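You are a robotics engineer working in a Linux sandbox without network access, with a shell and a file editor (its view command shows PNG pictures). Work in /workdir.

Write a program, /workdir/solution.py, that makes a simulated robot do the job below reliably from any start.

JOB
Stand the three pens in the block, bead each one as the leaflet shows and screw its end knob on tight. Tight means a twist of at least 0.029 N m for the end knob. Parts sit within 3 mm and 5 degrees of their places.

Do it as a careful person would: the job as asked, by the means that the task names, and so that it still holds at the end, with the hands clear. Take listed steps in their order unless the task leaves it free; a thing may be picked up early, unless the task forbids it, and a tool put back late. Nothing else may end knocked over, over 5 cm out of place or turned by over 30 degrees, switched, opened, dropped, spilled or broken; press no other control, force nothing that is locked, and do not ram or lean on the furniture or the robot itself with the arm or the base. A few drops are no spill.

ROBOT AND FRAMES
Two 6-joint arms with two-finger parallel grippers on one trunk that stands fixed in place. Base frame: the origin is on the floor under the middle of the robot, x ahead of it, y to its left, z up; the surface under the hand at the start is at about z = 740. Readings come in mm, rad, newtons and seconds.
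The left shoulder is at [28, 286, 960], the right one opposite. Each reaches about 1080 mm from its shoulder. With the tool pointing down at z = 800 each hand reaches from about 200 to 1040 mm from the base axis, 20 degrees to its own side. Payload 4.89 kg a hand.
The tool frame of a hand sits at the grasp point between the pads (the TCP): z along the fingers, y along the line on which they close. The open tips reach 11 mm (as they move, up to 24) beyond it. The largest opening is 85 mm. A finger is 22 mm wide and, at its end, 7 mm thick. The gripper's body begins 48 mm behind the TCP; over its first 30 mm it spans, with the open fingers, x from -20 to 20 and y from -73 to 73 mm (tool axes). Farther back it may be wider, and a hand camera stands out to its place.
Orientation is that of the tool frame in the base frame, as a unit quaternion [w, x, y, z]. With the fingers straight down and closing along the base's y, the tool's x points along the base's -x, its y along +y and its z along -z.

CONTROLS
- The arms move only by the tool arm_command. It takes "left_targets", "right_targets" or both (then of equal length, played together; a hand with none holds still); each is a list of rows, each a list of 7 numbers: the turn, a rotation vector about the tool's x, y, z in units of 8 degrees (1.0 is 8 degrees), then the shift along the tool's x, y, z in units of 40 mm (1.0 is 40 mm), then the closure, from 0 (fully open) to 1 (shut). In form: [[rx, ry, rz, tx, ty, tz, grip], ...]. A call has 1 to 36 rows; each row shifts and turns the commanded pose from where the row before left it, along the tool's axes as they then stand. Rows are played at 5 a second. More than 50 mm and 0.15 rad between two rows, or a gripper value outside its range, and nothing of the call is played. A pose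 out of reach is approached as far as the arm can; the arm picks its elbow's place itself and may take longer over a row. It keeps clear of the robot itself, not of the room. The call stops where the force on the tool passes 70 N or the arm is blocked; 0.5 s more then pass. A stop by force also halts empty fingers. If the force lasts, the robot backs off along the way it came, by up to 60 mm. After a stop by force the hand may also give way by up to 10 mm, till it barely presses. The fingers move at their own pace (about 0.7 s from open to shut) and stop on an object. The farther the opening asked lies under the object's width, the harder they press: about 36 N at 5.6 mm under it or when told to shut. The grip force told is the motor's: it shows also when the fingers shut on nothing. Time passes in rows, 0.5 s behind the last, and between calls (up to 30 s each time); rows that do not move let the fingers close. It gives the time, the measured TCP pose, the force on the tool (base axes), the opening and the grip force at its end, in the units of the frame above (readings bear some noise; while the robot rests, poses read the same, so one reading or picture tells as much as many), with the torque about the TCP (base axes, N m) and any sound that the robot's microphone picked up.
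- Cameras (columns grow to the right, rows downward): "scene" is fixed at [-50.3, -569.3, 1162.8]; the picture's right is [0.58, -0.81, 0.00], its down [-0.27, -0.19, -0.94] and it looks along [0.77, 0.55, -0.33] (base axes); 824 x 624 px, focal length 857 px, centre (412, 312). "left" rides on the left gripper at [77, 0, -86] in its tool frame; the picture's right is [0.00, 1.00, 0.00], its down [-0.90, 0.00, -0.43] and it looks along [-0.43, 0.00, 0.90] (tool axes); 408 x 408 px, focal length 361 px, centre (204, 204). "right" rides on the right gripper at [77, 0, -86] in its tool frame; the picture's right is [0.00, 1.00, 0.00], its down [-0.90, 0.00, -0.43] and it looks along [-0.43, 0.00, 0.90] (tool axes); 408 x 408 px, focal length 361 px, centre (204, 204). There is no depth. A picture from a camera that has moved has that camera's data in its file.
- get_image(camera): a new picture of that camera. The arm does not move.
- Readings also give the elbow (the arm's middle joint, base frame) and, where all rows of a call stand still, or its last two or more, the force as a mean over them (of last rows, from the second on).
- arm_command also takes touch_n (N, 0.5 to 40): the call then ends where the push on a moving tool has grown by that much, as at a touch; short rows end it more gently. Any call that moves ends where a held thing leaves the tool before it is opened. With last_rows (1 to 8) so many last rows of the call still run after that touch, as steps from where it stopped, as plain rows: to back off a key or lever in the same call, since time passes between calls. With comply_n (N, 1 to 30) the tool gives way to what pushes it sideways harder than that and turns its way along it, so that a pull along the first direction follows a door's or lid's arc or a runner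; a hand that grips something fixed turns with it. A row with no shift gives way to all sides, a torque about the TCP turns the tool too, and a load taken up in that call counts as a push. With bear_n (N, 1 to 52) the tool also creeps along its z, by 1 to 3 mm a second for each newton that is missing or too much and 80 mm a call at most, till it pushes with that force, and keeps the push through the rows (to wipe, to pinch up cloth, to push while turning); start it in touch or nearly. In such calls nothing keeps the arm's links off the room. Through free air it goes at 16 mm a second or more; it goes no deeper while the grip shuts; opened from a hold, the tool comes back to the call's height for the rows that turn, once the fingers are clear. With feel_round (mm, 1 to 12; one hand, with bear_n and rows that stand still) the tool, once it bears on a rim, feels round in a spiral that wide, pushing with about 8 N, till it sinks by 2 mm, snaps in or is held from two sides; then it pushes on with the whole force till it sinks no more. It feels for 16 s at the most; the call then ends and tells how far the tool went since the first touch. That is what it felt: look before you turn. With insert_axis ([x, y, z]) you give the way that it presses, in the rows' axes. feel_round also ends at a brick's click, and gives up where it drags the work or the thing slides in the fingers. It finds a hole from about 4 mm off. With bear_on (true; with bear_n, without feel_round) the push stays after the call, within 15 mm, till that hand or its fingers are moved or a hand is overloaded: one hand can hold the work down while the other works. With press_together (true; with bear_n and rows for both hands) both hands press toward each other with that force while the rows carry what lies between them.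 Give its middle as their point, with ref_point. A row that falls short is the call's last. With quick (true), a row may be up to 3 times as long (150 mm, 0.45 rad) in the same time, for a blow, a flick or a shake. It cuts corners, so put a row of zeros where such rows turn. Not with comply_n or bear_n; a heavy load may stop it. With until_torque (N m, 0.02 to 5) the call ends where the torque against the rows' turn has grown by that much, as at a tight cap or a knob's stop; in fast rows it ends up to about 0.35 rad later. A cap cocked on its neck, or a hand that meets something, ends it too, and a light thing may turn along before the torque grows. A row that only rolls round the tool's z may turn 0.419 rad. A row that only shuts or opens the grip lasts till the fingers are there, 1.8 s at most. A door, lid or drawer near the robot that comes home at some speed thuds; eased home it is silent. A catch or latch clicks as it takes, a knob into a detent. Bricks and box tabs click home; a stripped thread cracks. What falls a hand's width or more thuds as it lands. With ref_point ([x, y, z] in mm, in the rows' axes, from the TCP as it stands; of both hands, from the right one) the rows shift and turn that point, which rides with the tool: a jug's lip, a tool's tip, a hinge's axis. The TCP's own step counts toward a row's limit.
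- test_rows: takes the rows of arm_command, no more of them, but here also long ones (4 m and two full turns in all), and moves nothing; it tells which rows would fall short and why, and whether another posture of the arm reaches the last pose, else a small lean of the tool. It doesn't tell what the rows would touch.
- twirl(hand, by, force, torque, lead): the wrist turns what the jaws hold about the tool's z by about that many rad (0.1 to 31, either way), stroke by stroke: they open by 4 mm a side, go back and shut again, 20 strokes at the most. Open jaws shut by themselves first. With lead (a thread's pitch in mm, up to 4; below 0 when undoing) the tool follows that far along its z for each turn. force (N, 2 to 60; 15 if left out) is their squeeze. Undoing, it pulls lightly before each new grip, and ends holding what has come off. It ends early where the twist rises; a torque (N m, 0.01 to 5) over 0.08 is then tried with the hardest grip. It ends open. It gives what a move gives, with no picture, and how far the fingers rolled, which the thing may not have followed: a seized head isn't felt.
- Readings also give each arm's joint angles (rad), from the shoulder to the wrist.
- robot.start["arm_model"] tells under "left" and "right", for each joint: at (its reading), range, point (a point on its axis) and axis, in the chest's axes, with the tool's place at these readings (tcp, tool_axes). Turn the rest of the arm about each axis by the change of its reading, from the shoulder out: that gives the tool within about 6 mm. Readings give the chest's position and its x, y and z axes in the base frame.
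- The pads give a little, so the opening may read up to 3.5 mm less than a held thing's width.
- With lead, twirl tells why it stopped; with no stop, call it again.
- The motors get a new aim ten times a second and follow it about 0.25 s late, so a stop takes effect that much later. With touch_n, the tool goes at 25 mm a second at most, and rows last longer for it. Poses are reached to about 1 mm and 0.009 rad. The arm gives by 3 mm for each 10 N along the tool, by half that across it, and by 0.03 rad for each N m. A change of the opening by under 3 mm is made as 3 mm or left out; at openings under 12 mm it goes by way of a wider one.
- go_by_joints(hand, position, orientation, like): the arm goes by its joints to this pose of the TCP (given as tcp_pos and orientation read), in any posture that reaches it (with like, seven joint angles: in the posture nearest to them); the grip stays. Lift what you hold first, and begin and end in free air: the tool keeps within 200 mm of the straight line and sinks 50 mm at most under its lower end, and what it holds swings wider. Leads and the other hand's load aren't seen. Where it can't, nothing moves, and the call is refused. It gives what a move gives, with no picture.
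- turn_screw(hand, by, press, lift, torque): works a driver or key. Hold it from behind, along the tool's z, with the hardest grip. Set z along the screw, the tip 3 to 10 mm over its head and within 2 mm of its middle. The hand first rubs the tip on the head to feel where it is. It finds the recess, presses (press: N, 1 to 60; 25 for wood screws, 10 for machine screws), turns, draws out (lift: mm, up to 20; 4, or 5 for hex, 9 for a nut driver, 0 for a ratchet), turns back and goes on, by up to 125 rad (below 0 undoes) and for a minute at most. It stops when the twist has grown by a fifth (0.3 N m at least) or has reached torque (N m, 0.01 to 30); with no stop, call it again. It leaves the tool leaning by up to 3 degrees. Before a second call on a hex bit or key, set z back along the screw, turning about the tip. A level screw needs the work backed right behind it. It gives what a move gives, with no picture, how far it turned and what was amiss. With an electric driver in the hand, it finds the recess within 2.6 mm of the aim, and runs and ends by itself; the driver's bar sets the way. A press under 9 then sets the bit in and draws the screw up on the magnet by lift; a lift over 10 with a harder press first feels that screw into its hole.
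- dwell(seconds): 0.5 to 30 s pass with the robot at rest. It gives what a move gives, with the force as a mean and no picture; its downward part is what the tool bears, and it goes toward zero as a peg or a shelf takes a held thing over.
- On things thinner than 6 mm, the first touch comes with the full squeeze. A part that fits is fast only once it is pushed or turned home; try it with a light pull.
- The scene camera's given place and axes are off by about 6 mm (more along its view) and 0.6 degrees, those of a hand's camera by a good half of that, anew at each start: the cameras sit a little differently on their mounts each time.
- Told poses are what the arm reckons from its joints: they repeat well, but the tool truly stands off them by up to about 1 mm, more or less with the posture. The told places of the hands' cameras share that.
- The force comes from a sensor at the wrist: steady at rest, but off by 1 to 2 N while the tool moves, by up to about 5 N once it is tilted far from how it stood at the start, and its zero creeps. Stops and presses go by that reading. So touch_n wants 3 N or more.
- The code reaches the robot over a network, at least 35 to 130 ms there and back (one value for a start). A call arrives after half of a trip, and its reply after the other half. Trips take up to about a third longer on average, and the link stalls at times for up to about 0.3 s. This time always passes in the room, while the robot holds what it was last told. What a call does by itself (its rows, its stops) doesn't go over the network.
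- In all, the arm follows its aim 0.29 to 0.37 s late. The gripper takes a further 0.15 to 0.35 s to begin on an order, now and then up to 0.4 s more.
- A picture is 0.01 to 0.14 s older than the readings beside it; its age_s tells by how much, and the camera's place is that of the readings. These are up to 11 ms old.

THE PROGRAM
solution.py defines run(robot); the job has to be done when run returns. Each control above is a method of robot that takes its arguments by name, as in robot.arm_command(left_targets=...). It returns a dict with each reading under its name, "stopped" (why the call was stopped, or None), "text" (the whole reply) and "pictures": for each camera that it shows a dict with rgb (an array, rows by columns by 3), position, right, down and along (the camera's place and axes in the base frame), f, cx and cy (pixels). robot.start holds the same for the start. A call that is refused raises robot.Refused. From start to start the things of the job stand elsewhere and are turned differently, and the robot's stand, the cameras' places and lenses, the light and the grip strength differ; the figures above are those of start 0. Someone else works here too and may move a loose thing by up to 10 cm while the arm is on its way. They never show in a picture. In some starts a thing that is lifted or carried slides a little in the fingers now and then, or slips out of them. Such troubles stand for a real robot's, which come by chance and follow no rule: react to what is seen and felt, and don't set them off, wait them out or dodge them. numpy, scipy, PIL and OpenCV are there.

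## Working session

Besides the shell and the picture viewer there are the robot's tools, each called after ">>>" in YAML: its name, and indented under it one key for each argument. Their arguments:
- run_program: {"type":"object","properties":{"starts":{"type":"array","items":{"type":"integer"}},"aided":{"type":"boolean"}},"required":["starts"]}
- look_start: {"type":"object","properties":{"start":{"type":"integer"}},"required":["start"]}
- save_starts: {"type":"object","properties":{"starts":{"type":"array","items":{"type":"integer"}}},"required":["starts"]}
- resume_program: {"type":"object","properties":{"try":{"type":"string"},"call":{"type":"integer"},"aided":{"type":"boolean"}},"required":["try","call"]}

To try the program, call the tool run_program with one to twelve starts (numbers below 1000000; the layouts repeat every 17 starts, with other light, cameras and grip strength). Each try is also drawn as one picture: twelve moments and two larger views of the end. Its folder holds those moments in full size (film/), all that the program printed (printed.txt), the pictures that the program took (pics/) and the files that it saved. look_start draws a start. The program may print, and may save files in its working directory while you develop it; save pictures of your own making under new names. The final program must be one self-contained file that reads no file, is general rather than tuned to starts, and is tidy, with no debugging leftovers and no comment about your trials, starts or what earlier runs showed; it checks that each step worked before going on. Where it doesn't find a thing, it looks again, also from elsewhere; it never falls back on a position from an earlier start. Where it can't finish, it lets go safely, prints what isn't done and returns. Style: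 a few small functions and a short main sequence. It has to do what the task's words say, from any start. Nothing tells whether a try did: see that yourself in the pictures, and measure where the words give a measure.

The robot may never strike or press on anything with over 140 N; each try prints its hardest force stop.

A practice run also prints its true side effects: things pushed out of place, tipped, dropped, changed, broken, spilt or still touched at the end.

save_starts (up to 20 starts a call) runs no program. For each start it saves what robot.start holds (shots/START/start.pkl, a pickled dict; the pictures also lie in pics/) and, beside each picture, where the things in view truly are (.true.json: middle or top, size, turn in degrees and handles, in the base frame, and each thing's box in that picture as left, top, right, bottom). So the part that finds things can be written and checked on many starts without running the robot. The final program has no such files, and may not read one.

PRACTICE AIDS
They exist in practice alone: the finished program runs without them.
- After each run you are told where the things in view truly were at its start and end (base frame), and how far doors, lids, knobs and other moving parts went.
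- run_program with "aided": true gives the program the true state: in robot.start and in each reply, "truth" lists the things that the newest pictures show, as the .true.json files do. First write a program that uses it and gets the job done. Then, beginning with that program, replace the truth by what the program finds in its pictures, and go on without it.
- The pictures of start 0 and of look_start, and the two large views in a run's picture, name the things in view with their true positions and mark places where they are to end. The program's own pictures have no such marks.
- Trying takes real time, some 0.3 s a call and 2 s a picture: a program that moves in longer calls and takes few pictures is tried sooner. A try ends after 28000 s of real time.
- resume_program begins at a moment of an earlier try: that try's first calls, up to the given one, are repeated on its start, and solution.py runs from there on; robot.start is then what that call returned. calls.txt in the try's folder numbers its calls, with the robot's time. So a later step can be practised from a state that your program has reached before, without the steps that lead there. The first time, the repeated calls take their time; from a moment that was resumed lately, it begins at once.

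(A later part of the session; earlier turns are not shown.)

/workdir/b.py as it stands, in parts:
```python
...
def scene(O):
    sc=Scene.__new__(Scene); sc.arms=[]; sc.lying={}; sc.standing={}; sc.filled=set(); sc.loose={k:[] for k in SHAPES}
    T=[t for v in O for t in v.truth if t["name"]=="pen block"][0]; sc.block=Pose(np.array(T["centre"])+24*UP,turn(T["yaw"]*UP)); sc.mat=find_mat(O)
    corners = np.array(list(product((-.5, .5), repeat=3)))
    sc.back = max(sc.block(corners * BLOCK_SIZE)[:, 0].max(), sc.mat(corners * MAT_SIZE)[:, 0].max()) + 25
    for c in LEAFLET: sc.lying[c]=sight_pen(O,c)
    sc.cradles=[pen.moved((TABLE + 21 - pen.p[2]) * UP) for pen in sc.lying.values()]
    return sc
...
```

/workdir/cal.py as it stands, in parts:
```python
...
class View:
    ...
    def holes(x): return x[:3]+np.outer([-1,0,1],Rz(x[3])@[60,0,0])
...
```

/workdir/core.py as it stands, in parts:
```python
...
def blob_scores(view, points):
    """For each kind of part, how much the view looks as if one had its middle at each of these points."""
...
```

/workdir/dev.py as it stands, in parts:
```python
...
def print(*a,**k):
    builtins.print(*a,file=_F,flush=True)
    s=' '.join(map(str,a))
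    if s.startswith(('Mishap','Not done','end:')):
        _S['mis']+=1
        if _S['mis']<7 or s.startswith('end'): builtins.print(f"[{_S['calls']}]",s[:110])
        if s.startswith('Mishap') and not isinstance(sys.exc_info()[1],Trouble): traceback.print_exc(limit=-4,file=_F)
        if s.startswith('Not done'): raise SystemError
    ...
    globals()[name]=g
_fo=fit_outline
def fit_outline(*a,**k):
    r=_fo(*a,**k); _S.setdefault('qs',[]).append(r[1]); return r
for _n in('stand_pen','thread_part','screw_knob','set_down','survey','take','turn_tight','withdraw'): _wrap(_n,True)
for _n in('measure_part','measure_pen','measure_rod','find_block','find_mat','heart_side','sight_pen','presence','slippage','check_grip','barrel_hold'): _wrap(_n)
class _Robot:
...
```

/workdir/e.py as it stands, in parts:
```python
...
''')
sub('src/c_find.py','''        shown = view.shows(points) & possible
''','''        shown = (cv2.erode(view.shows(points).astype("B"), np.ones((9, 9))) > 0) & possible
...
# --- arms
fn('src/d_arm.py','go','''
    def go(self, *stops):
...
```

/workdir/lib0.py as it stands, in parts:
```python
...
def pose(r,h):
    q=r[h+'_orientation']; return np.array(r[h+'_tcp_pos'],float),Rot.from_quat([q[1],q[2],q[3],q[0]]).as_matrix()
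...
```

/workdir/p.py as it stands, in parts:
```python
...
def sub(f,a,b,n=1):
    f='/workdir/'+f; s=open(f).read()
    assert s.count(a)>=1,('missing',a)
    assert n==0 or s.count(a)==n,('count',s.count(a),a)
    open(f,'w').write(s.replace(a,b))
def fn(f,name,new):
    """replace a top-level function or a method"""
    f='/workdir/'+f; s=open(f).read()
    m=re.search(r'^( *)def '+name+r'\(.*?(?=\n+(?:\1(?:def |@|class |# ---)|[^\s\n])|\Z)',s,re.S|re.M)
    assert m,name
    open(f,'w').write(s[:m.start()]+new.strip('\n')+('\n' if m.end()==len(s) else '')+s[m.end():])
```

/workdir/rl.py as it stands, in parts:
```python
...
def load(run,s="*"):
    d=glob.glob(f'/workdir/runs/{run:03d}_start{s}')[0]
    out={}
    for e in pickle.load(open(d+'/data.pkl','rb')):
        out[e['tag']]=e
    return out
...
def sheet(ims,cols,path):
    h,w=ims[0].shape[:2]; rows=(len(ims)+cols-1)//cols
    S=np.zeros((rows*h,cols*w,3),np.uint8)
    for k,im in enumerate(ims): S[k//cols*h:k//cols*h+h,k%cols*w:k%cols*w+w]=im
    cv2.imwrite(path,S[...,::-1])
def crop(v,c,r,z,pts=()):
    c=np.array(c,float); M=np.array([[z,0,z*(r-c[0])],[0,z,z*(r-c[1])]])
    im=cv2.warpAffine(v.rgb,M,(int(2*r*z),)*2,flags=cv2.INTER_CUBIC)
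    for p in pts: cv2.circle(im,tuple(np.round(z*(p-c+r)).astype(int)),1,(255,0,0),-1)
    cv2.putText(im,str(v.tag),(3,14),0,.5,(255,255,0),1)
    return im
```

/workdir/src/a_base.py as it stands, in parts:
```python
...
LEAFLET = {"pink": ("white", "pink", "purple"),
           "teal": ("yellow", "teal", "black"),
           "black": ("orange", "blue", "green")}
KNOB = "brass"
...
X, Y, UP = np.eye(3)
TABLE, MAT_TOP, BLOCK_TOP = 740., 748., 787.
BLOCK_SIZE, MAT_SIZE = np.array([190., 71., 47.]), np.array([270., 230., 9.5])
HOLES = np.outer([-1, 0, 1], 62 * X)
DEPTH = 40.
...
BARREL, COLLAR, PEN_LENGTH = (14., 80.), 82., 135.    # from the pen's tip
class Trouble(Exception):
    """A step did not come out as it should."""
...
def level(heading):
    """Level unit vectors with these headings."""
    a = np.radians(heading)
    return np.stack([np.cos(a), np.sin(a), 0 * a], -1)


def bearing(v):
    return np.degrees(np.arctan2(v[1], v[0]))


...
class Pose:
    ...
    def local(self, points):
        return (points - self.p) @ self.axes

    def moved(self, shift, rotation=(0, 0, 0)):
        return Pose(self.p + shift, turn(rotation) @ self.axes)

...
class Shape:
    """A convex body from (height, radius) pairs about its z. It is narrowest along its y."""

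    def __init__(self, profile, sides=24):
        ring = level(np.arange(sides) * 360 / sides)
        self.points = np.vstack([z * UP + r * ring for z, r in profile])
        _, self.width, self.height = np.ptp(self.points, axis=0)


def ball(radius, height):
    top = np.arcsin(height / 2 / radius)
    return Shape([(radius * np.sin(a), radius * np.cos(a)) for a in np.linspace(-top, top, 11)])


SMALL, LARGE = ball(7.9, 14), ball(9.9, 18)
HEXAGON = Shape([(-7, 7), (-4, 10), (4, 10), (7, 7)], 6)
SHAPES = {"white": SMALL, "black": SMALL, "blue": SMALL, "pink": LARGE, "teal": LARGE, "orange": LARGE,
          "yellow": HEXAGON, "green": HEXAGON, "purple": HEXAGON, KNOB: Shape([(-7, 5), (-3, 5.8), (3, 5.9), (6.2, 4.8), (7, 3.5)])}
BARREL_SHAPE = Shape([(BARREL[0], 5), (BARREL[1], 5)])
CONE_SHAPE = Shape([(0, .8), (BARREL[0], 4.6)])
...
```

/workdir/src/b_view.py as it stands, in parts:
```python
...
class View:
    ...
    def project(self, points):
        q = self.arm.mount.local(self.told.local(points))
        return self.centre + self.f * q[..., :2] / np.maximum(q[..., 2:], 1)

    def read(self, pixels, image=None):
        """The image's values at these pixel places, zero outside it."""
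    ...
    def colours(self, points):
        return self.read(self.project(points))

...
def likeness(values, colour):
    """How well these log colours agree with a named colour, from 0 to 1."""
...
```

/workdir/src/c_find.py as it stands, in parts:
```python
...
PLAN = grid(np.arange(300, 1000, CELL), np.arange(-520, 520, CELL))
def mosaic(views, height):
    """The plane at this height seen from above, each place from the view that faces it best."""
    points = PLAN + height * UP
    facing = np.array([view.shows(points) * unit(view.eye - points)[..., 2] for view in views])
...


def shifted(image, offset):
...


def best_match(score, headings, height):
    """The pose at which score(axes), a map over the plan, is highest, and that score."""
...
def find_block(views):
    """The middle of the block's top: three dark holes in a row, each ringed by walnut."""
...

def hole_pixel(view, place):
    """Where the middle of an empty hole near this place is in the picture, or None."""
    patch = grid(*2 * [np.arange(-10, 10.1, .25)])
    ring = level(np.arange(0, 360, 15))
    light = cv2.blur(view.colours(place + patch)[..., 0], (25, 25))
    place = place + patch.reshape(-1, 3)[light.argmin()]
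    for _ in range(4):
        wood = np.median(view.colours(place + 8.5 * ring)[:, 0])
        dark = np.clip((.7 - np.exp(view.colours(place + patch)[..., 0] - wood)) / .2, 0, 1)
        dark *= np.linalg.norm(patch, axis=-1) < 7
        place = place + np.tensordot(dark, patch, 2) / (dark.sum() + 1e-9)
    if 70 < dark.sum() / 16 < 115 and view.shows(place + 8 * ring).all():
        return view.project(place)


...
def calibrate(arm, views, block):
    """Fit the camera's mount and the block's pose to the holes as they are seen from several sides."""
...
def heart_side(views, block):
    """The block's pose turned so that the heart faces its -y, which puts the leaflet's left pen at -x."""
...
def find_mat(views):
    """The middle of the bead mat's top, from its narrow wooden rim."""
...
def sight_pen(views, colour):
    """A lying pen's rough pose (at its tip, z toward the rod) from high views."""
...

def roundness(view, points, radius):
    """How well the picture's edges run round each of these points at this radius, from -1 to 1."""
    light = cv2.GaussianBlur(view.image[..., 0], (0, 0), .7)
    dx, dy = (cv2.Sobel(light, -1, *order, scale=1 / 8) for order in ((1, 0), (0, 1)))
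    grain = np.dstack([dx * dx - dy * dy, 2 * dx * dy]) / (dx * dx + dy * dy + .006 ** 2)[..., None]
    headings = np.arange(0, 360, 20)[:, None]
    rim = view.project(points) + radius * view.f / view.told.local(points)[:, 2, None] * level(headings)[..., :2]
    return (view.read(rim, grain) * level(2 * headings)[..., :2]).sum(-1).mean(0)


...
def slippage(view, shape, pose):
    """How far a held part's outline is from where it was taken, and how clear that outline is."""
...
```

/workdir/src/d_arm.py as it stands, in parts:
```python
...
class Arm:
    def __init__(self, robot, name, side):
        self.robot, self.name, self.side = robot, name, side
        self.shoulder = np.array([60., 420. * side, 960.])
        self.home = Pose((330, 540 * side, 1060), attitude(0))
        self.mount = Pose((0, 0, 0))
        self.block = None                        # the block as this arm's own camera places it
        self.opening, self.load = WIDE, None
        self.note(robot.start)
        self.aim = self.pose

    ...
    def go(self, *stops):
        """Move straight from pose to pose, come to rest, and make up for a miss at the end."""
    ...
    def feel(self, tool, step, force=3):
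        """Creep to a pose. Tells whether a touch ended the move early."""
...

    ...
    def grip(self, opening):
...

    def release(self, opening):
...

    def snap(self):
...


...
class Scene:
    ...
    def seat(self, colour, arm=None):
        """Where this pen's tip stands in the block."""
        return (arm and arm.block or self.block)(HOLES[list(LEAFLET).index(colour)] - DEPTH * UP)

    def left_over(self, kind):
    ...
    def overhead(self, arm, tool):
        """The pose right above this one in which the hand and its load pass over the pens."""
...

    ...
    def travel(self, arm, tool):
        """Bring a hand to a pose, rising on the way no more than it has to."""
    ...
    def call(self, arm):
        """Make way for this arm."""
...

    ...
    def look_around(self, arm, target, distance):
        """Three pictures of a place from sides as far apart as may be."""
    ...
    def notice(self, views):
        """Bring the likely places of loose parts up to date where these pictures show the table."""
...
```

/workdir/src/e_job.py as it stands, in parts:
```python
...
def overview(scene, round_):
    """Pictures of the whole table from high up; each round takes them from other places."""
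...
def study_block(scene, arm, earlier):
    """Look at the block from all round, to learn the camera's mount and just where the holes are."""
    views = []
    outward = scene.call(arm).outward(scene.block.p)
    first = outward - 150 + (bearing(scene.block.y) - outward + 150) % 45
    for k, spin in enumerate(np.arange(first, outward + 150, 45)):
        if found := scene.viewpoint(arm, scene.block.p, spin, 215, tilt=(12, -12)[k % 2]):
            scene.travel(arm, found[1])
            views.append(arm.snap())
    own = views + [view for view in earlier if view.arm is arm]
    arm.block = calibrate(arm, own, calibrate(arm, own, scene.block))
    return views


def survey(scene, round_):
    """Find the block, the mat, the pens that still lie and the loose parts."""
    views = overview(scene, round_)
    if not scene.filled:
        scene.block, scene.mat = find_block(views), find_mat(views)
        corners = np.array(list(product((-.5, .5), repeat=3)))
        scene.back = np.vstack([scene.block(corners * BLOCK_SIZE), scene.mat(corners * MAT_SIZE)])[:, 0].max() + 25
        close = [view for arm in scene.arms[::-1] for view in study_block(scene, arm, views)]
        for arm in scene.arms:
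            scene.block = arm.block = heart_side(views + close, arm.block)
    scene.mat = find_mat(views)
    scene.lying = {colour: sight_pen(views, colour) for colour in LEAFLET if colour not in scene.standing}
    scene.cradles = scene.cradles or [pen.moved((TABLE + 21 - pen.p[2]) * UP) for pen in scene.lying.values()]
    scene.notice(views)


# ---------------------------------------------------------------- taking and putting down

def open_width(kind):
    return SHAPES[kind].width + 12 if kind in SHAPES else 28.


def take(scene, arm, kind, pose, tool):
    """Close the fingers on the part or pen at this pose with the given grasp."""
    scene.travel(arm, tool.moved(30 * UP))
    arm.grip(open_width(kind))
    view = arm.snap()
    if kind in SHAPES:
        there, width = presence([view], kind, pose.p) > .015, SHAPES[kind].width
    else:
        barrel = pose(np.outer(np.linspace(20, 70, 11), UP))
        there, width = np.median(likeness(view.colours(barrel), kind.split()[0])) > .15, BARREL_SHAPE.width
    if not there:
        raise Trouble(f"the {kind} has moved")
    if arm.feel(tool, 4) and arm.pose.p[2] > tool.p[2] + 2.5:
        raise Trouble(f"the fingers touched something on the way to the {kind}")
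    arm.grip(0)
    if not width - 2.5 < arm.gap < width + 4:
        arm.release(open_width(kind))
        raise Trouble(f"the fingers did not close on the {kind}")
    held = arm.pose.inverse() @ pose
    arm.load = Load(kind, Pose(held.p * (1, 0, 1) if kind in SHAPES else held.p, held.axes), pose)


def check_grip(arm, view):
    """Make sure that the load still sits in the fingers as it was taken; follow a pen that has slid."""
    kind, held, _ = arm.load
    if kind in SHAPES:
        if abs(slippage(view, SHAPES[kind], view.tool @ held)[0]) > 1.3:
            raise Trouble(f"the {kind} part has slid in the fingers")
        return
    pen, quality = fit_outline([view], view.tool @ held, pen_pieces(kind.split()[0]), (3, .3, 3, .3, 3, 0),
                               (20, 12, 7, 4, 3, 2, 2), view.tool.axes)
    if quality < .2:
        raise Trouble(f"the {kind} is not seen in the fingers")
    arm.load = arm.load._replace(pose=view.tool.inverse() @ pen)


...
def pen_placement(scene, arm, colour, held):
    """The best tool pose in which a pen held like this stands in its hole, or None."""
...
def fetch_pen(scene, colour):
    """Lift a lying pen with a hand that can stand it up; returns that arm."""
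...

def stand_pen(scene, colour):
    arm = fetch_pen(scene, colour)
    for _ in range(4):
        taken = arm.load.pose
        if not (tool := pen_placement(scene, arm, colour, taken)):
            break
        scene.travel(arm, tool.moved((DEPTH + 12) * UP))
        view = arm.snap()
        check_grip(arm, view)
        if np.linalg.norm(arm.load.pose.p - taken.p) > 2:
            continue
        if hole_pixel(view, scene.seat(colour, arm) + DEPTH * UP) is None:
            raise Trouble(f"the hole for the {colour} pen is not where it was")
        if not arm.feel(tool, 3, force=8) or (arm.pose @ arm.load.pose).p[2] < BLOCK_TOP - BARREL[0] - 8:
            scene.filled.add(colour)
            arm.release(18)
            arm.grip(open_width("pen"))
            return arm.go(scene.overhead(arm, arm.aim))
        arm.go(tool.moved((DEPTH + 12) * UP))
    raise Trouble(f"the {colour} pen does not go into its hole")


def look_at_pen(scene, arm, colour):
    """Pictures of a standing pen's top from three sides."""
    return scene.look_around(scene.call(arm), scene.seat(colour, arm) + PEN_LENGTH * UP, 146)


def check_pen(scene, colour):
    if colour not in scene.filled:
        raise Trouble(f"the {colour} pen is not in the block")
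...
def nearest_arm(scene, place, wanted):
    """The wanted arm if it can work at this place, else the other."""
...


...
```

```bash
cd /workdir && python - <<'E'
from p import *
sub('src/a_base.py','''    """A convex body from (height, radius) pairs about its z. It is narrowest along its y."""

    def __init__(self, profile, sides=24):
        ring = level(np.arange(sides) * 360 / sides)
        self.points = np.vstack([z * UP + r * ring for z, r in profile])
        _, self.width, self.height = np.ptp(self.points, axis=0)
''','''    """A convex body, given by its corners. It is narrowest along its y."""

    def __init__(self, points):
        self.points = points
        _, self.width, self.height = np.ptp(points, axis=0)


def lathe(profile, sides=24):
    """A body from (height, radius) pairs about its z."""
    return Shape(np.vstack([z * UP + r * level(np.arange(sides) * 360 / sides) for z, r in profile]))
''')
for f in ('a_base','c_find','d_arm'):
    s=open(f'src/{f}.py').read().replace('Shape([(','lathe([('); open(f'src/{f}.py','w').write(s)
sub('src/a_base.py','''SHAPES = {"white": SMALL, "black": SMALL, "blue": SMALL, "pink": LARGE, "teal": LARGE, "orange": LARGE,
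          "yellow": HEXAGON, "green": HEXAGON, "purple": HEXAGON, KNOB: lathe([(-7, 5), (-3, 5.8), (3, 5.9), (6.2, 4.8), (7, 3.5)])}
''','''KNOB_SHAPE = lathe([(-7, 5), (-3, 5.8), (3, 5.9), (6.2, 4.8), (7, 3.5)])
SHAPES = {"white": SMALL, "black": SMALL, "blue": SMALL, "pink": LARGE, "teal": LARGE, "orange": LARGE,
          "yellow": HEXAGON, "green": HEXAGON, "purple": HEXAGON, KNOB: KNOB_SHAPE}
BLOCK_SHAPE = Shape(BLOCK_SIZE * list(product((-.5, .5), (-.5, .5), (-1, 0))))
''')
sub('src/c_find.py','''def hole_pixel(view, place):''','''def trace_block(views, last):
    """The block's rough pose, from a slab of walnut near its last place; pens may hide its holes."""
    wood = cv2.blur(likeness(mosaic(views, BLOCK_TOP), "walnut"), (3, 3))
    near = np.linalg.norm((PLAN - last.p)[..., :2], axis=-1) < 120

    def score(axes):
        *top, left, right = (sum(shifted(wood, axes @ (x, y, 0)) for x in np.linspace(-90, 90, 10))
                             for y in (-31, -12, 12, 31, -52, 52))
        return near * (sum(top) / 4 - np.maximum(left, right))
    block, _ = best_match(score, bearing(last.x) + np.arange(-60, 61, 2), BLOCK_TOP)
    return block if abs(block(HOLES) - last(HOLES)).max() > 12 else last


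def measure_block(views, rough):
    """The block's pose from its outline in close views."""
    block, quality = fit_outline(views, rough, [(BLOCK_SHAPE, "walnut")], (5, 5, 0, 0, 0, 3), (25, 15, 10, 7, 4, 3, 2))
    if quality < .17:
        raise Trouble("the block is not where it seemed to be")
    return block if abs(block(HOLES) - rough(HOLES)).max() > 1.2 else rough


def hole_pixel(view, place):''')
sub('src/d_arm.py','''        self.block = None                        # the block as this arm's own camera places it
''','''        self.offset = np.zeros(3)                # how far off this arm's own camera places the block
''')
sub('src/d_arm.py','''        """Where this pen's tip stands in the block."""
        return (arm and arm.block or self.block)(HOLES[list(LEAFLET).index(colour)] - DEPTH * UP)
''','''        """Where this pen's tip stands in the block, as an arm places it."""
        return self.block(HOLES[list(LEAFLET).index(colour)] - DEPTH * UP) + (arm.offset if arm else 0)
''')
sub('src/e_job.py','''    """Look at the block from all round, to learn the camera's mount and just where the holes are."""
''','''    """Look at the empty block from all round, to learn the camera's mount and just where the holes are."""
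''')
sub('src/e_job.py','''    arm.block = calibrate(arm, own, calibrate(arm, own, scene.block))
    return views
''','''    return calibrate(arm, own, calibrate(arm, own, scene.block)), views


def follow_block(scene, arm, views, rough):
    """Keep track of the block, which slides easily."""
    scene.block = measure_block(views, rough.moved(arm.offset)).moved(-arm.offset)
''')
fn('src/e_job.py','survey','''
def survey(scene, round_):
    """Find the block, the mat, the pens that still lie and the loose parts."""
    views = overview(scene, round_)
    scene.mat = find_mat(views)
    if scene.filled:
        rough = trace_block(views, scene.block)
        arm = scene.call(nearest_arm(scene, rough.p + 100 * UP, scene.arms[1]))
        follow_block(scene, arm, scene.look_around(arm, rough.p, 260), rough)
    else:
        scene.block = find_block(views)
        mat_corners = scene.mat(BLOCK_SHAPE.points / BLOCK_SIZE * MAT_SIZE)
        scene.back = np.vstack([scene.block(BLOCK_SHAPE.points), mat_corners])[:, 0].max() + 25
        (right, some), (left, more) = (study_block(scene, arm, views) for arm in scene.arms[::-1])
        scene.block, scene.arms[0].offset = heart_side(views + some + more, right), left.p - right.p
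        scene.mat = find_mat(views)
    scene.lying = {colour: sight_pen(views, colour) for colour in LEAFLET if colour not in scene.standing}
    scene.cradles = scene.cradles or [pen.moved((TABLE + 21 - pen.p[2]) * UP) for pen in scene.lying.values()]
    scene.notice(views)
''')
fn('src/e_job.py','check_grip','''
def check_grip(arm, view):
    """Make sure that a bead or knob still sits in the fingers as it was taken."""
    kind, held, _ = arm.load
    if abs(slippage(view, SHAPES[kind], view.tool @ held)[0]) > 1.3:
        raise Trouble(f"the {kind} part has slid in the fingers")
''')
fn('src/e_job.py','stand_pen','''
def stand_pen(scene, colour):
    arm = fetch_pen(scene, colour)
    tool, hole = pen_placement(scene, arm, colour, arm.load.pose), scene.seat(colour, arm) + DEPTH * UP
    if not tool:
        raise Trouble(f"the {colour} pen can't be stood up from this grasp")
    scene.travel(arm, tool.moved((DEPTH + 12) * UP))
    view = arm.snap()
    if not barrel_shows(view, arm.pose @ arm.load.pose, colour):
        raise Trouble(f"the {colour} pen has slid in the fingers")
    if (pixel := hole_pixel(view, hole)) is None or np.linalg.norm(pixel - view.project(hole)) > 7:
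        raise Trouble(f"the hole for the {colour} pen is not where it was")
    if arm.feel(tool, 3, force=8) and (arm.pose @ arm.load.pose).p[2] > BLOCK_TOP - BARREL[0] - 8:
        raise Trouble(f"the {colour} pen does not go into its hole")
    scene.filled.add(colour)
    arm.release(18)
    arm.grip(open_width("pen"))
    arm.go(scene.overhead(arm, arm.aim))
''')
fn('src/e_job.py','look_at_pen','''
def look_at_pen(scene, arm, colour):
    """Pictures of a standing pen's top from three sides."""
    views = scene.look_around(scene.call(arm), scene.seat(colour, arm) + PEN_LENGTH * UP, 146)
    follow_block(scene, arm, views, scene.block)
    return views
''')
sub('src/e_job.py','''        barrel = pose(np.outer(np.linspace(20, 70, 11), UP))
        there, width = np.median(likeness(view.colours(barrel), kind.split()[0])) > .15, BARREL_SHAPE.width
''','''        there, width = barrel_shows(view, pose, kind.split()[0]), BARREL_SHAPE.width
''')
sub('src/c_find.py','''def roundness(view, points, radius):''','''def barrel_shows(view, pen, colour):
    """Whether the front part of a pen's barrel is seen at this pose."""
    return np.median(likeness(view.colours(pen(np.outer(np.arange(16, 33), UP))), colour)) > .1


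def roundness(view, points, radius):''')
sub('dev.py',"'heart_side',","'heart_side','measure_block','trace_block','barrel_shows',")
sub('dev.py',"_fo=fit_outline","""_hp=hole_pixel
def hole_pixel(view,place):
    r=_hp(view,place)
    if view.arm.load: print('  hole residual',None if r is None else np.round(r-view.project(place),1))
    return r
_fo=fit_outline""")
E
python mk.py dev.py && cat > t1.py <<'E'
from rl import *
for run,s in [(16,0),(17,0),(17,1),(17,2),(17,3),(17,4),(17,5),(18,1),(18,2),(18,3),(18,4),(18,5),(18,7)]:
    D=load(run,s); last=None; out=[]
    for k,e in D.items():
        if e['load'] and 'pen' in e['load'][0]:
          if (last is None or k>last+1):
            v=view(e); pen=v.tool@v.arm.load.pose; c=e['load'][0].split()[0]
            out.append(f"{c} {np.median(likeness(v.colours(pen(np.outer(np.arange(16, 33), UP))), c)):.2f}")
          last=k
    print(run,s,*out)
E
python t1.py
```

```text
16 0 pink 0.54 teal 0.52 black 0.97
17 0 pink 0.93 teal 0.51
17 1 pink 0.79 teal 0.82 black 0.61
17 2 pink 0.96 teal 0.94 black 0.77
17 3 pink 0.86 teal 0.92 black 0.77
17 4 pink 0.86 teal 0.82 black 0.50
17 5 pink 0.96
18 1 pink 0.72 pink 0.89 pink 0.90 pink 0.75 pink 0.81 pink 0.75
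18 2 pink 0.67 pink 0.60 pink 0.69 pink 0.66 pink 0.59 pink 0.69
18 3 pink 0.69 pink 0.69 pink 0.70 pink 0.74 pink 0.67
18 4 pink 0.60 teal 0.54 teal 0.52 teal 0.48 teal 0.54 teal 0.51 teal 0.52
18 5 pink 0.72 pink 0.71 pink 0.71 pink 0.71 pink 0.74 pink 0.73
18 7 pink 0.85 pink 0.83 pink 0.84 pink 0.85 pink 0.80 pink 0.80
```

>>> run_program:
  starts: [1,2,3,4]
  aided: true

```text
start 1: the program ran to its end; ended at 776 s after 363 calls; force stops 0; side effects: none; picture: runs/019_start1/film.png
truly, at the start (base frame, mm): pen block middle [786.0, 7.0, 763.0], turned 8.0 degrees; beadable pen middle [748.0, 221.0, 761.0], turned -99.0 degrees; small bead middle [553.0, -325.0, 748.0], turned -89.0 degrees; large bead middle [778.0, -150.0, 757.0], turned -141.0 degrees; hexagon bead middle [755.0, -324.0, 755.0], turned 95.0 degrees; beadable pen middle [740.0, 168.0, 761.0], turned -99.0 degrees; hexagon bead middle [653.0, -181.0, 755.0], turned -22.0 degrees; large bead middle [750.0, -264.0, 757.0], turned 95.0 degrees; small bead middle [690.0, -270.0, 755.0], turned 95.0 degrees; beadable pen middle [757.0, 272.0, 761.0], turned -99.0 degrees; large bead middle [695.0, -329.0, 757.0], turned 95.0 degrees; small bead middle [586.0, -168.0, 755.0], turned -32.0 degrees; hexagon bead middle [738.0, -164.0, 755.0], turned -2.0 degrees; end knob middle [625.0, -215.0, 755.0], turned 95.0 degrees; end knob middle [630.0, -275.0, 755.0], turned 95.0 degrees; end knob middle [635.0, -335.0, 755.0], turned 95.0 degrees
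truly, at the end (base frame, mm): pen block middle [786.0, 7.0, 763.0], turned 8.0 degrees; beadable pen middle [724.0, -1.0, 814.0], turned -114.0 degrees; small bead middle [553.0, -325.0, 748.0], turned -89.0 degrees; large bead middle [778.0, -150.0, 757.0], turned -141.0 degrees; hexagon bead middle [755.0, -324.0, 755.0], turned 95.0 degrees; beadable pen middle [785.0, 7.0, 814.0], turned -170.0 degrees; hexagon bead middle [653.0, -181.0, 755.0], turned -22.0 degrees; large bead middle [750.0, -264.0, 757.0], turned 95.0 degrees; small bead middle [690.0, -270.0, 755.0], turned 95.0 degrees; beadable pen middle [847.0, 17.0, 814.0], turned -174.0 degrees; large bead middle [695.0, -329.0, 757.0], turned 95.0 degrees; small bead middle [586.0, -168.0, 755.0], turned -32.0 degrees; hexagon bead middle [738.0, -164.0, 755.0], turned -2.0 degrees; end knob middle [625.0, -215.0, 755.0], turned 95.0 degrees; end knob middle [630.0, -275.0, 755.0], turned 95.0 degrees; end knob middle [635.0, -335.0, 755.0], turned 95.0 degrees
[134] Mishap: no loose white part is found
[178] Mishap: no loose white part is found
[222] Mishap: no loose white part is found
[266] Mishap: no loose white part is found
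[319] Mishap: no loose white part is found
[363] Mishap: no loose white part is found
[363] end: clock 776.0 calls 363 pics 137 cpu 28 tight 0

start 2: the program ran to its end; ended at 2746 s after 1181 calls; force stops 0; side effects: none; picture: runs/019_start2/film.png
truly, at the start (base frame, mm): pen block middle [553.0, 67.0, 763.0], turned 40.0 degrees; beadable pen middle [548.0, 295.0, 761.0], turned -62.0 degrees; small bead middle [618.0, -279.0, 755.0], turned 86.0 degrees; large bead middle [512.0, -119.0, 757.0], turned 164.0 degrees; hexagon bead middle [558.0, -275.0, 755.0], turned 86.0 degrees; beadable pen middle [573.0, 248.0, 761.0], turned -62.0 degrees; hexagon bead middle [590.0, -173.0, 755.0], turned 130.0 degrees; large bead middle [561.0, -215.0, 757.0], turned 86.0 degrees; small bead middle [502.0, -212.0, 755.0], turned 86.0 degrees; beadable pen middle [523.0, 341.0, 761.0], turned -62.0 degrees; large bead middle [522.0, -279.0, 757.0], turned -30.0 degrees; small bead middle [396.0, -98.0, 747.0], turned -73.0 degrees; hexagon bead middle [476.0, -264.0, 755.0], turned 40.0 degrees; end knob middle [445.0, -148.0, 755.0], turned 86.0 degrees; end knob middle [442.0, -208.0, 755.0], turned 86.0 degrees; end knob middle [438.0, -268.0, 755.0], turned 86.0 degrees
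truly, at the end (base frame, mm): pen block middle [554.0, 67.0, 763.0], turned 40.0 degrees; beadable pen middle [505.0, 26.0, 814.0], turned -131.0 degrees; small bead middle [505.0, 25.0, 836.0], turned 153.0 degrees; large bead middle [505.0, 25.0, 852.0], turned -140.0 degrees; hexagon bead middle [504.0, 25.0, 868.0], turned 172.0 degrees; beadable pen middle [554.0, 67.0, 814.0], turned -129.0 degrees; hexagon bead middle [555.0, 67.0, 836.0], turned 174.0 degrees; large bead middle [555.0, 67.0, 852.0], turned 145.0 degrees; small bead middle [556.0, 67.0, 868.0], turned 144.0 degrees; beadable pen middle [601.0, 106.0, 814.0], turned -145.0 degrees; large bead middle [601.0, 105.0, 838.0], turned 5.0 degrees; small bead middle [601.0, 104.0, 854.0], turned -67.0 degrees; hexagon bead middle [601.0, 104.0, 868.0], turned 112.0 degrees; end knob middle [601.0, 104.0, 882.0], turned 109.0 degrees; end knob middle [556.0, 67.0, 882.0], turned 60.0 degrees; end knob middle [504.0, 25.0, 882.0], turned 157.0 degrees
[290] Mishap: the orange part does not go onto the black pen
[537] Mishap: the green has moved
[591] Mishap: the right arm stopped in row 13 (right hand): the held thing left the tool; the commanded pose is now 
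[649] Mishap: the green part has slid in the fingers
[714] Mishap: the green part has slid in the fingers
[1181] end: clock 2745.9 calls 1181 pics 321 cpu 54 tight 3

start 3: the program ran to its end; ended at 2232 s after 968 calls; force stops 0; side effects: none; picture: runs/019_start3/film.png
truly, at the start (base frame, mm): pen block middle [833.0, 110.0, 763.0], turned 96.0 degrees; beadable pen middle [769.0, 314.0, 761.0], turned -110.0 degrees; small bead middle [761.0, -233.0, 755.0], turned 174.0 degrees; large bead middle [578.0, -65.0, 757.0], turned -22.0 degrees; hexagon bead middle [726.0, -227.0, 755.0], turned 89.0 degrees; beadable pen middle [751.0, 265.0, 761.0], turned -110.0 degrees; hexagon bead middle [726.0, -37.0, 749.0], turned 173.0 degrees; large bead middle [726.0, -152.0, 757.0], turned 29.0 degrees; small bead middle [667.0, -166.0, 755.0], turned 89.0 degrees; beadable pen middle [787.0, 363.0, 761.0], turned -110.0 degrees; large bead middle [646.0, -220.0, 757.0], turned 168.0 degrees; small bead middle [647.0, -105.0, 755.0], turned -47.0 degrees; hexagon bead middle [680.0, -55.0, 755.0], turned -91.0 degrees; end knob middle [613.0, -76.0, 755.0], turned -32.0 degrees; end knob middle [607.0, -165.0, 755.0], turned 89.0 degrees; end knob middle [606.0, -225.0, 755.0], turned 89.0 degrees
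truly, at the end (base frame, mm): pen block middle [833.0, 110.0, 763.0], turned 96.0 degrees; large bead middle [833.0, 110.0, 852.0], turned -21.0 degrees; small bead middle [832.0, 109.0, 868.0], turned 142.0 degrees; beadable pen middle [826.0, 171.0, 814.0], turned -98.0 degrees; large bead middle [826.0, 171.0, 838.0], turned -122.0 degrees; small bead middle [826.0, 171.0, 854.0], turned 40.0 degrees; hexagon bead middle [826.0, 171.0, 868.0], turned -107.0 degrees; end knob middle [832.0, 109.0, 882.0], turned -74.0 degrees; end knob middle [826.0, 171.0, 882.0], turned 111.0 degrees
[442] Mishap: no loose black part is found
[659] Mishap: row 1 steps farther than a row can; nothing moved
[967] end: clock 2231.6 calls 967 pics 237 cpu 43 tight 3

start 4: the program ran to its end; ended at 798 s after 361 calls; force stops 0; side effects: none; picture: runs/019_start4/film.png
truly, at the start (base frame, mm): pen block middle [669.0, 79.0, 763.0], turned -82.0 degrees; beadable pen middle [699.0, 290.0, 761.0], turned -92.0 degrees; small bead middle [524.0, -189.0, 755.0], turned -166.0 degrees; large bead middle [589.0, 3.0, 750.0], turned 42.0 degrees; hexagon bead middle [679.0, -228.0, 755.0], turned 90.0 degrees; beadable pen middle [697.0, 237.0, 761.0], turned -92.0 degrees; hexagon bead middle [718.0, -38.0, 749.0], turned -177.0 degrees; large bead middle [679.0, -168.0, 757.0], turned 90.0 degrees; small bead middle [619.0, -169.0, 755.0], turned 90.0 degrees; beadable pen middle [701.0, 342.0, 761.0], turned -92.0 degrees; large bead middle [619.0, -229.0, 757.0], turned 90.0 degrees; small bead middle [707.0, -92.0, 755.0], turned -176.0 degrees; hexagon bead middle [658.0, -134.0, 755.0], turned 7.0 degrees; end knob middle [559.0, -109.0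, 755.0], turned 90.0 degrees; end knob middle [559.0, -169.0, 755.0], turned 90.0 degrees; end knob middle [559.0, -229.0, 755.0], turned 90.0 degrees
truly, at the end (base frame, mm): pen block middle [669.0, 77.0, 763.0], turned -82.0 degrees; beadable pen middle [660.0, 138.0, 814.0], turned -114.0 degrees; small bead middle [464.0, -123.0, 748.0], turned -86.0 degrees; large bead middle [589.0, 3.0, 750.0], turned 42.0 degrees; hexagon bead middle [679.0, -228.0, 755.0], turned 90.0 degrees; beadable pen middle [669.0, 77.0, 814.0], turned -79.0 degrees; hexagon bead middle [718.0, -38.0, 749.0], turned -177.0 degrees; large bead middle [679.0, -168.0, 757.0], turned 90.0 degrees; small bead middle [619.0, -169.0, 755.0], turned 90.0 degrees; beadable pen middle [678.0, 16.0, 814.0], turned -83.0 degrees; large bead middle [619.0, -229.0, 757.0], turned 90.0 degrees; small bead middle [707.0, -92.0, 755.0], turned -176.0 degrees; hexagon bead middle [658.0, -134.0, 755.0], turned 7.0 degrees; end knob middle [559.0, -109.0, 755.0], turned 90.0 degrees; end knob middle [559.0, -169.0, 755.0], turned 90.0 degrees; end knob middle [559.0, -229.0, 755.0], turned 90.0 degrees
[142] Mishap: the white has moved
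[184] Mishap: no loose white part is found
[231] Mishap: the white has moved
[275] Mishap: no loose white part is found
[318] Mishap: no loose white part is found
[361] Mishap: no loose white part is found
[361] end: clock 798.2 calls 361 pics 137 cpu 27 tight 0
```

```bash
cd /workdir && cut -c1-210 runs/019_start1/log.txt | sed -n 1,90p
```

```text
[0 t0 pic0] survey  0
  [pic8] find_mat P([726.0, -270.0, 748.0] sl0.0 b0)
  [pic8] find_block P([790.0, 6.0, 787.0] sl0.0 b0)
  [pic22] heart_side P([785.2, 8.1, 787.1] sl0.0 b0)
  [pic22] find_mat P([722.0, -266.0, 748.0] sl0.0 b0)
  [pic22] sight_pen P([685.6, 231.4, 758.0] sl90.0 b-9)
  [pic22] sight_pen P([675.6, 179.4, 758.0] sl90.0 b-9)
  [pic22] sight_pen P([691.6, 283.4, 758.0] sl90.0 b-9)
[49 t86 pic22] stand_pen  pink
  [pic25] measure_pen P([681.9, 232.7, 761.0] sl90.1 b-9) q0.68 true beadable pen d[0.6, 1.0, -0.1] T90
[56 t108 pic25] take  L pink pen P([681.9, 232.7, 761.0] sl90.1 b-9) P([743.6, 222.7, 775.7] sl149.9 b171)
  [pic26] barrel_shows True
  [pic27] barrel_shows True
  hole residual [-2.2  0.9]
  [pic30] measure_block P([786.4, 8.6, 786.4] sl0.0 b0) q0.29
  [pic30] measure_rod P([724.7, -0.1, 744.9] sl0.3 b35) q0.65 top [725.2, 0.3, 879.9] true beadable pen d[-0.1, 1.1, -1.6] T0
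[74 t149 pic30] stand_pen  teal
  [pic33] measure_pen P([673.9, 182.0, 761.3] sl90.0 b-9) q0.73 true beadable pen d[0.5, 1.3, 0.3] T90
[81 t168 pic33] take  L teal pen P([673.9, 182.0, 761.3] sl90.0 b-9) P([735.6, 172.1, 776.0] sl150.0 b171)
  [pic34] barrel_shows True
  [pic35] barrel_shows True
  hole residual [0.1 0.6]
  [pic38] measure_block P([786.4, 8.6, 786.4] sl0.0 b0) q0.41
  [pic38] measure_rod P([786.0, 8.5, 744.9] sl0.1 b-85) q0.64 top [786.0, 8.3, 879.9] true beadable pen d[-0.0, 1.4, -1.6] T0
[99 t210 pic38] stand_pen  black
  [pic41] measure_pen P([690.6, 285.7, 760.9] sl90.2 b-9) q0.75 true beadable pen d[0.2, 0.9, -0.3] T90
[106 t228 pic41] take  L black pen P([690.6, 285.7, 760.9] sl90.2 b-9) P([752.3, 275.7, 775.5] sl149.8 b171)
  [pic42] barrel_shows True
  [pic43] barrel_shows True
  hole residual [-1.   0.6]
  [pic46] measure_block P([785.2, 8.1, 787.1] sl0.0 b0) q0.34
  [pic46] measure_rod P([846.6, 17.0, 746.3] sl0.3 b130) q0.73 top [846.1, 17.7, 881.3] true beadable pen d[-0.7, 0.4, -0.2] T0
[126 t277 pic46] thread_part  pink white
  [pic49] presence white 3 0.000
  [134 pic49] !measure_part: the white part is not where it seemed to be q0.75
Mishap: no loose white part is found
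[134 t297 pic49] withdraw 
  [pic52] measure_block P([785.2, 8.1, 787.1] sl0.0 b0) q0.38
  [143 pic52] !measure_part: the white part is not where it seemed to be q0.16
[143 t319 pic52] survey  1
  [pic60] find_mat P([722.0, -266.0, 748.0] sl0.0 b0)
  [pic60] trace_block P([785.2, 8.1, 787.1] sl0.0 b0)
  [pic63] measure_block P([785.2, 8.1, 787.1] sl0.0 b0) q0.45
[170 t368 pic63] thread_part  pink white
  [pic66] presence white 3 0.003
  [178 pic66] !measure_part: the white part is not where it seemed to be q0.76
Mishap: no loose white part is found
[178 t389 pic66] withdraw 
  [pic69] measure_block P([785.2, 8.1, 787.1] sl0.0 b0) q0.37
  [188 pic69] !measure_part: the white part is not where it seemed to be q0.15
[188 t412 pic69] survey  2
  [pic77] find_mat P([722.0, -266.0, 748.0] sl0.0 b0)
  [pic77] trace_block P([785.2, 8.1, 787.1] sl0.0 b0)
  [pic80] measure_block P([785.2, 8.1, 787.1] sl0.0 b0) q0.52
[214 t458 pic80] thread_part  pink white
  [pic83] presence white 3 0.005
  [222 pic83] !measure_part: the white part is not where it seemed to be q0.81
Mishap: no loose white part is found
[222 t479 pic83] withdraw 
  [pic86] measure_block P([785.2, 8.1, 787.1] sl0.0 b0) q0.37
  [231 pic86] !measure_part: the white part is not where it seemed to be q0.16
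[231 t500 pic86] survey  3
  [pic94] find_mat P([722.0, -266.0, 748.0] sl0.0 b0)
  [pic94] trace_block P([785.2, 8.1, 787.1] sl0.0 b0)
  [pic97] measure_block P([785.2, 8.1, 787.1] sl0.0 b0) q0.50
[257 t548 pic97] thread_part  pink white
  [pic100] presence white 3 0.006
  [266 pic100] !measure_part: the white part is not where it seemed to be q0.80
Mishap: no loose white part is found
[266 t570 pic100] withdraw 
  [pic103] measure_block P([785.2, 8.1, 787.1] sl0.0 b0) q0.36
  [276 pic103] !measure_part: the white part is not where it seemed to be q0.14
[276 t593 pic103] survey  4
  [pic111] find_mat P([722.0, -266.0, 748.0] sl0.0 b0)
  [pic111] trace_block P([785.2, 8.1, 787.1] sl0.0 b0)
  [pic114] measure_block P([785.2, 8.1, 787.1] sl0.0 b0) q0.48
[303 t642 pic114] thread_part  pink white
  [pic117] presence white 3 0.000
  [311 pic117] !measure_part: the white part is not where it seemed to be q0.81
Mishap: no loose white part is found
[319 t686 pic120] withdraw 
  [pic123] measure_block P([785.2, 8.1, 787.1] sl0.0 b0) q0.35
  [328 pic123] !measure_part: the white part is not where it seemed to be q0.16
[328 t707 pic123] survey  5
  [pic131] find_mat P([722.0, -266.0, 748.0] sl0.0 b0)
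  [pic131] trace_block P([785.2, 8.1, 787.1] sl0.0 b0)
  [pic134] measure_block P([785.2, 8.1, 787.1] sl0.0 b0) q0.48
[355 t755 pic134] thread_part  pink white
  [pic137] presence white 3 0.000
  [363 pic137] !measure_part: the white part is not where it seemed to be q0.80
```

```bash
cd /workdir && cut -c1-210 runs/019_start4/log.txt | grep -n -A45 "thread_part" | sed -n 1,70p
```

```text
33:[123 t275 pic44] thread_part  pink white
34-  [pic50] presence white 3 0.023
35-  [pic50] measure_part P([463.7, -124.7, 749.1] sl74.4 b10) q0.79 true small bead d[-0.3, -1.7, 1.1] T100
36-[139 t315 pic50] take  R white P([463.7, -124.7, 749.1] sl74.4 b10) P([469.7, -125.2, 766.7] sl180.0 b0)
37-  [pic51] presence white 1 0.010
38-Mishap: the white has moved
39-[142 t320 pic51] withdraw 
40-  [pic54] measure_block P([669.6, 76.4, 788.4] sl0.0 b0) q0.36
41-  [151 pic54] !measure_part: the white part is not where it seemed to be q0.15
42-[151 t345 pic54] survey  1
43-  [pic62] find_mat P([654.0, -170.0, 748.0] sl0.0 b0)
44-  [pic62] trace_block P([669.6, 76.4, 788.4] sl0.0 b0)
45-  [pic65] measure_block P([669.6, 76.4, 788.4] sl0.0 b0) q0.47
46:[177 t396 pic65] thread_part  pink white
47-  [pic68] presence white 3 0.014
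48-  [184 pic68] !measure_part: the white part is not where it seemed to be q0.85
49-Mishap: no loose white part is found
50-[184 t416 pic68] withdraw 
51-  [pic71] measure_block P([669.6, 76.4, 788.4] sl0.0 b0) q0.37
52-  [194 pic71] !measure_part: the white part is not where it seemed to be q0.15
53-[194 t440 pic71] survey  2
54-  [pic79] find_mat P([654.0, -170.0, 748.0] sl0.0 b0)
55-  [pic79] trace_block P([669.6, 76.4, 788.4] sl0.0 b0)
56-  [pic82] measure_block P([669.6, 76.4, 788.4] sl0.0 b0) q0.49
57:[221 t490 pic82] thread_part  pink white
58-  [pic85] presence white 3 0.022
59-  [pic85] measure_part P([463.8, -124.6, 749.1] sl77.9 b9) q0.80 true small bead d[-0.2, -1.6, 1.1] T100
60-[228 t510 pic85] take  R white P([463.8, -124.6, 749.1] sl77.9 b9) P([469.7, -125.3, 766.7] sl180.0 b0)
61-  [pic86] presence white 1 0.000
62-Mishap: the white has moved
63-[231 t516 pic86] withdraw 
64-  [pic89] measure_block P([669.6, 76.4, 788.4] sl0.0 b0) q0.35
65-  [242 pic89] !measure_part: the white part is not where it seemed to be q0.13
66-[242 t542 pic89] survey  3
67-  [pic97] find_mat P([654.0, -170.0, 748.0] sl0.0 b0)
68-  [pic97] trace_block P([669.6, 76.4, 788.4] sl0.0 b0)
69-  [pic100] measure_block P([669.6, 76.4, 788.4] sl0.0 b0) q0.49
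70:[268 t592 pic100] thread_part  pink white
71-  [pic103] presence white 3 0.012
72-  [275 pic103] !measure_part: the white part is not where it seemed to be q0.77
73-Mishap: no loose white part is found
74-[275 t612 pic103] withdraw 
75-  [pic106] measure_block P([669.6, 76.4, 788.4] sl0.0 b0) q0.37
76-  [285 pic106] !measure_part: the white part is not where it seemed to be q0.16
77-[285 t636 pic106] survey  4
78-  [pic114] find_mat P([654.0, -170.0, 748.0] sl0.0 b0)
79-  [pic114] trace_block P([669.6, 76.4, 788.4] sl0.0 b0)
80-  [pic117] measure_block P([669.6, 76.4, 788.4] sl0.0 b0) q0.47
81:[311 t685 pic117] thread_part  pink white
82-  [pic120] presence white 3 0.018
83-  [318 pic120] !measure_part: the white part is not where it seemed to be q0.72
84-Mishap: no loose white part is found
85-[318 t705 pic120] withdraw 
86-  [pic123] measure_block P([669.6, 76.4, 788.4] sl0.0 b0) q0.35
87-  [328 pic123] !measure_part: the white part is not where it seemed to be q0.16
88-[328 t729 pic123] survey  5
89-  [pic131] find_mat P([654.0, -170.0, 748.0] sl0.0 b0)
90-  [pic131] trace_block P([669.6, 76.4, 788.4] sl0.0 b0)
91-  [pic134] measure_block P([669.6, 76.4, 788.4] sl0.0 b0) q0.47
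92:[354 t778 pic134] thread_part  pink white
93-  [pic137] presence white 3 0.013
94-  [361 pic137] !measure_part: the white part is not where it seemed to be q0.78
95-Mishap: no loose white part is found
96-Not done: thread the white bead on the pink pen.
97-Traceback (most recent call last):
98-  File "solution.py", line 1278, in run
99-    print(f"Not done: {words}.")
100-    ~~~~~^^^^^^^^^^^^^^^^^^^^^^^
101-  File "solution.py", line 1294, in print
102-    if s.startswith('Not done'): raise SystemError
```

```bash
cd /workdir && cat > t1.py <<'E'
from rl import *
ims=[]
for s,ks,P in [(1,(47,48,49,64,65,66),(553,-325,748)),(4,(48,49,50,51,86,66),(464,-123,748))]:
    D=load(19,s)
    for k in ks:
        v=view(D[k]); P=np.array(P,float); c=v.project(P)
        ims.append(crop(v,c,45,3))
        sp=v.f/v.told.local(P)[2]*level(np.arange(0,360,30))[:,:2]
        print(s,k,'blob %.3f round %.2f'%(blob_scores(v,P[None])['white'][0],roundness(v,P[None],7.4)[0]),'in',np.round(v.read(c+sp*5).mean(0),2),'out',np.round(v.read(c+sp*11).mean(0),2),'like %.2f'%likeness(v.read(c+sp*5),'white').mean())
sheet(ims,6,'v/a.png')
E
python t1.py
```

```text
1 47 blob 0.014 round 0.35 in [-0.11  0.01  0.03] out [-0.19  0.03  0.05] like 0.58
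1 48 blob 0.054 round 0.61 in [ 0.05 -0.02 -0.01] out [-0.12  0.    0.  ] like 0.67
1 49 blob 0.033 round 0.50 in [-0.01  0.    0.01] out [-0.12  0.    0.01] like 0.69
1 64 blob 0.000 round 0.19 in [-0.12  0.    0.02] out [-0.19  0.03  0.05] like 0.57
1 65 blob 0.055 round 0.59 in [ 0.05 -0.02 -0.02] out [-0.12  0.   -0.  ] like 0.69
1 66 blob 0.038 round 0.48 in [0.01 0.   0.01] out [-0.08 -0.   -0.  ] like 0.71
4 48 blob 0.000 round 0.11 in [-0.17  0.01  0.04] out [-0.15 -0.02 -0.02] like 0.55
4 49 blob 0.035 round 0.47 in [ 0.07 -0.02 -0.03] out [-0.18 -0.01 -0.02] like 0.74
4 50 blob 0.000 round 0.10 in [-0.09 -0.    0.01] out [-0.19 -0.01 -0.02] like 0.59
4 51 blob 0.000 round 0.07 in [-0.25 -0.    0.01] out [-0.14 -0.02 -0.05] like 0.46
4 86 blob 0.000 round 0.16 in [-0.24  0.    0.01] out [-0.14 -0.02 -0.05] like 0.46
4 66 blob 0.000 round 0.03 in [-0.15  0.01  0.04] out [-0.15 -0.01 -0.01] like 0.58
```

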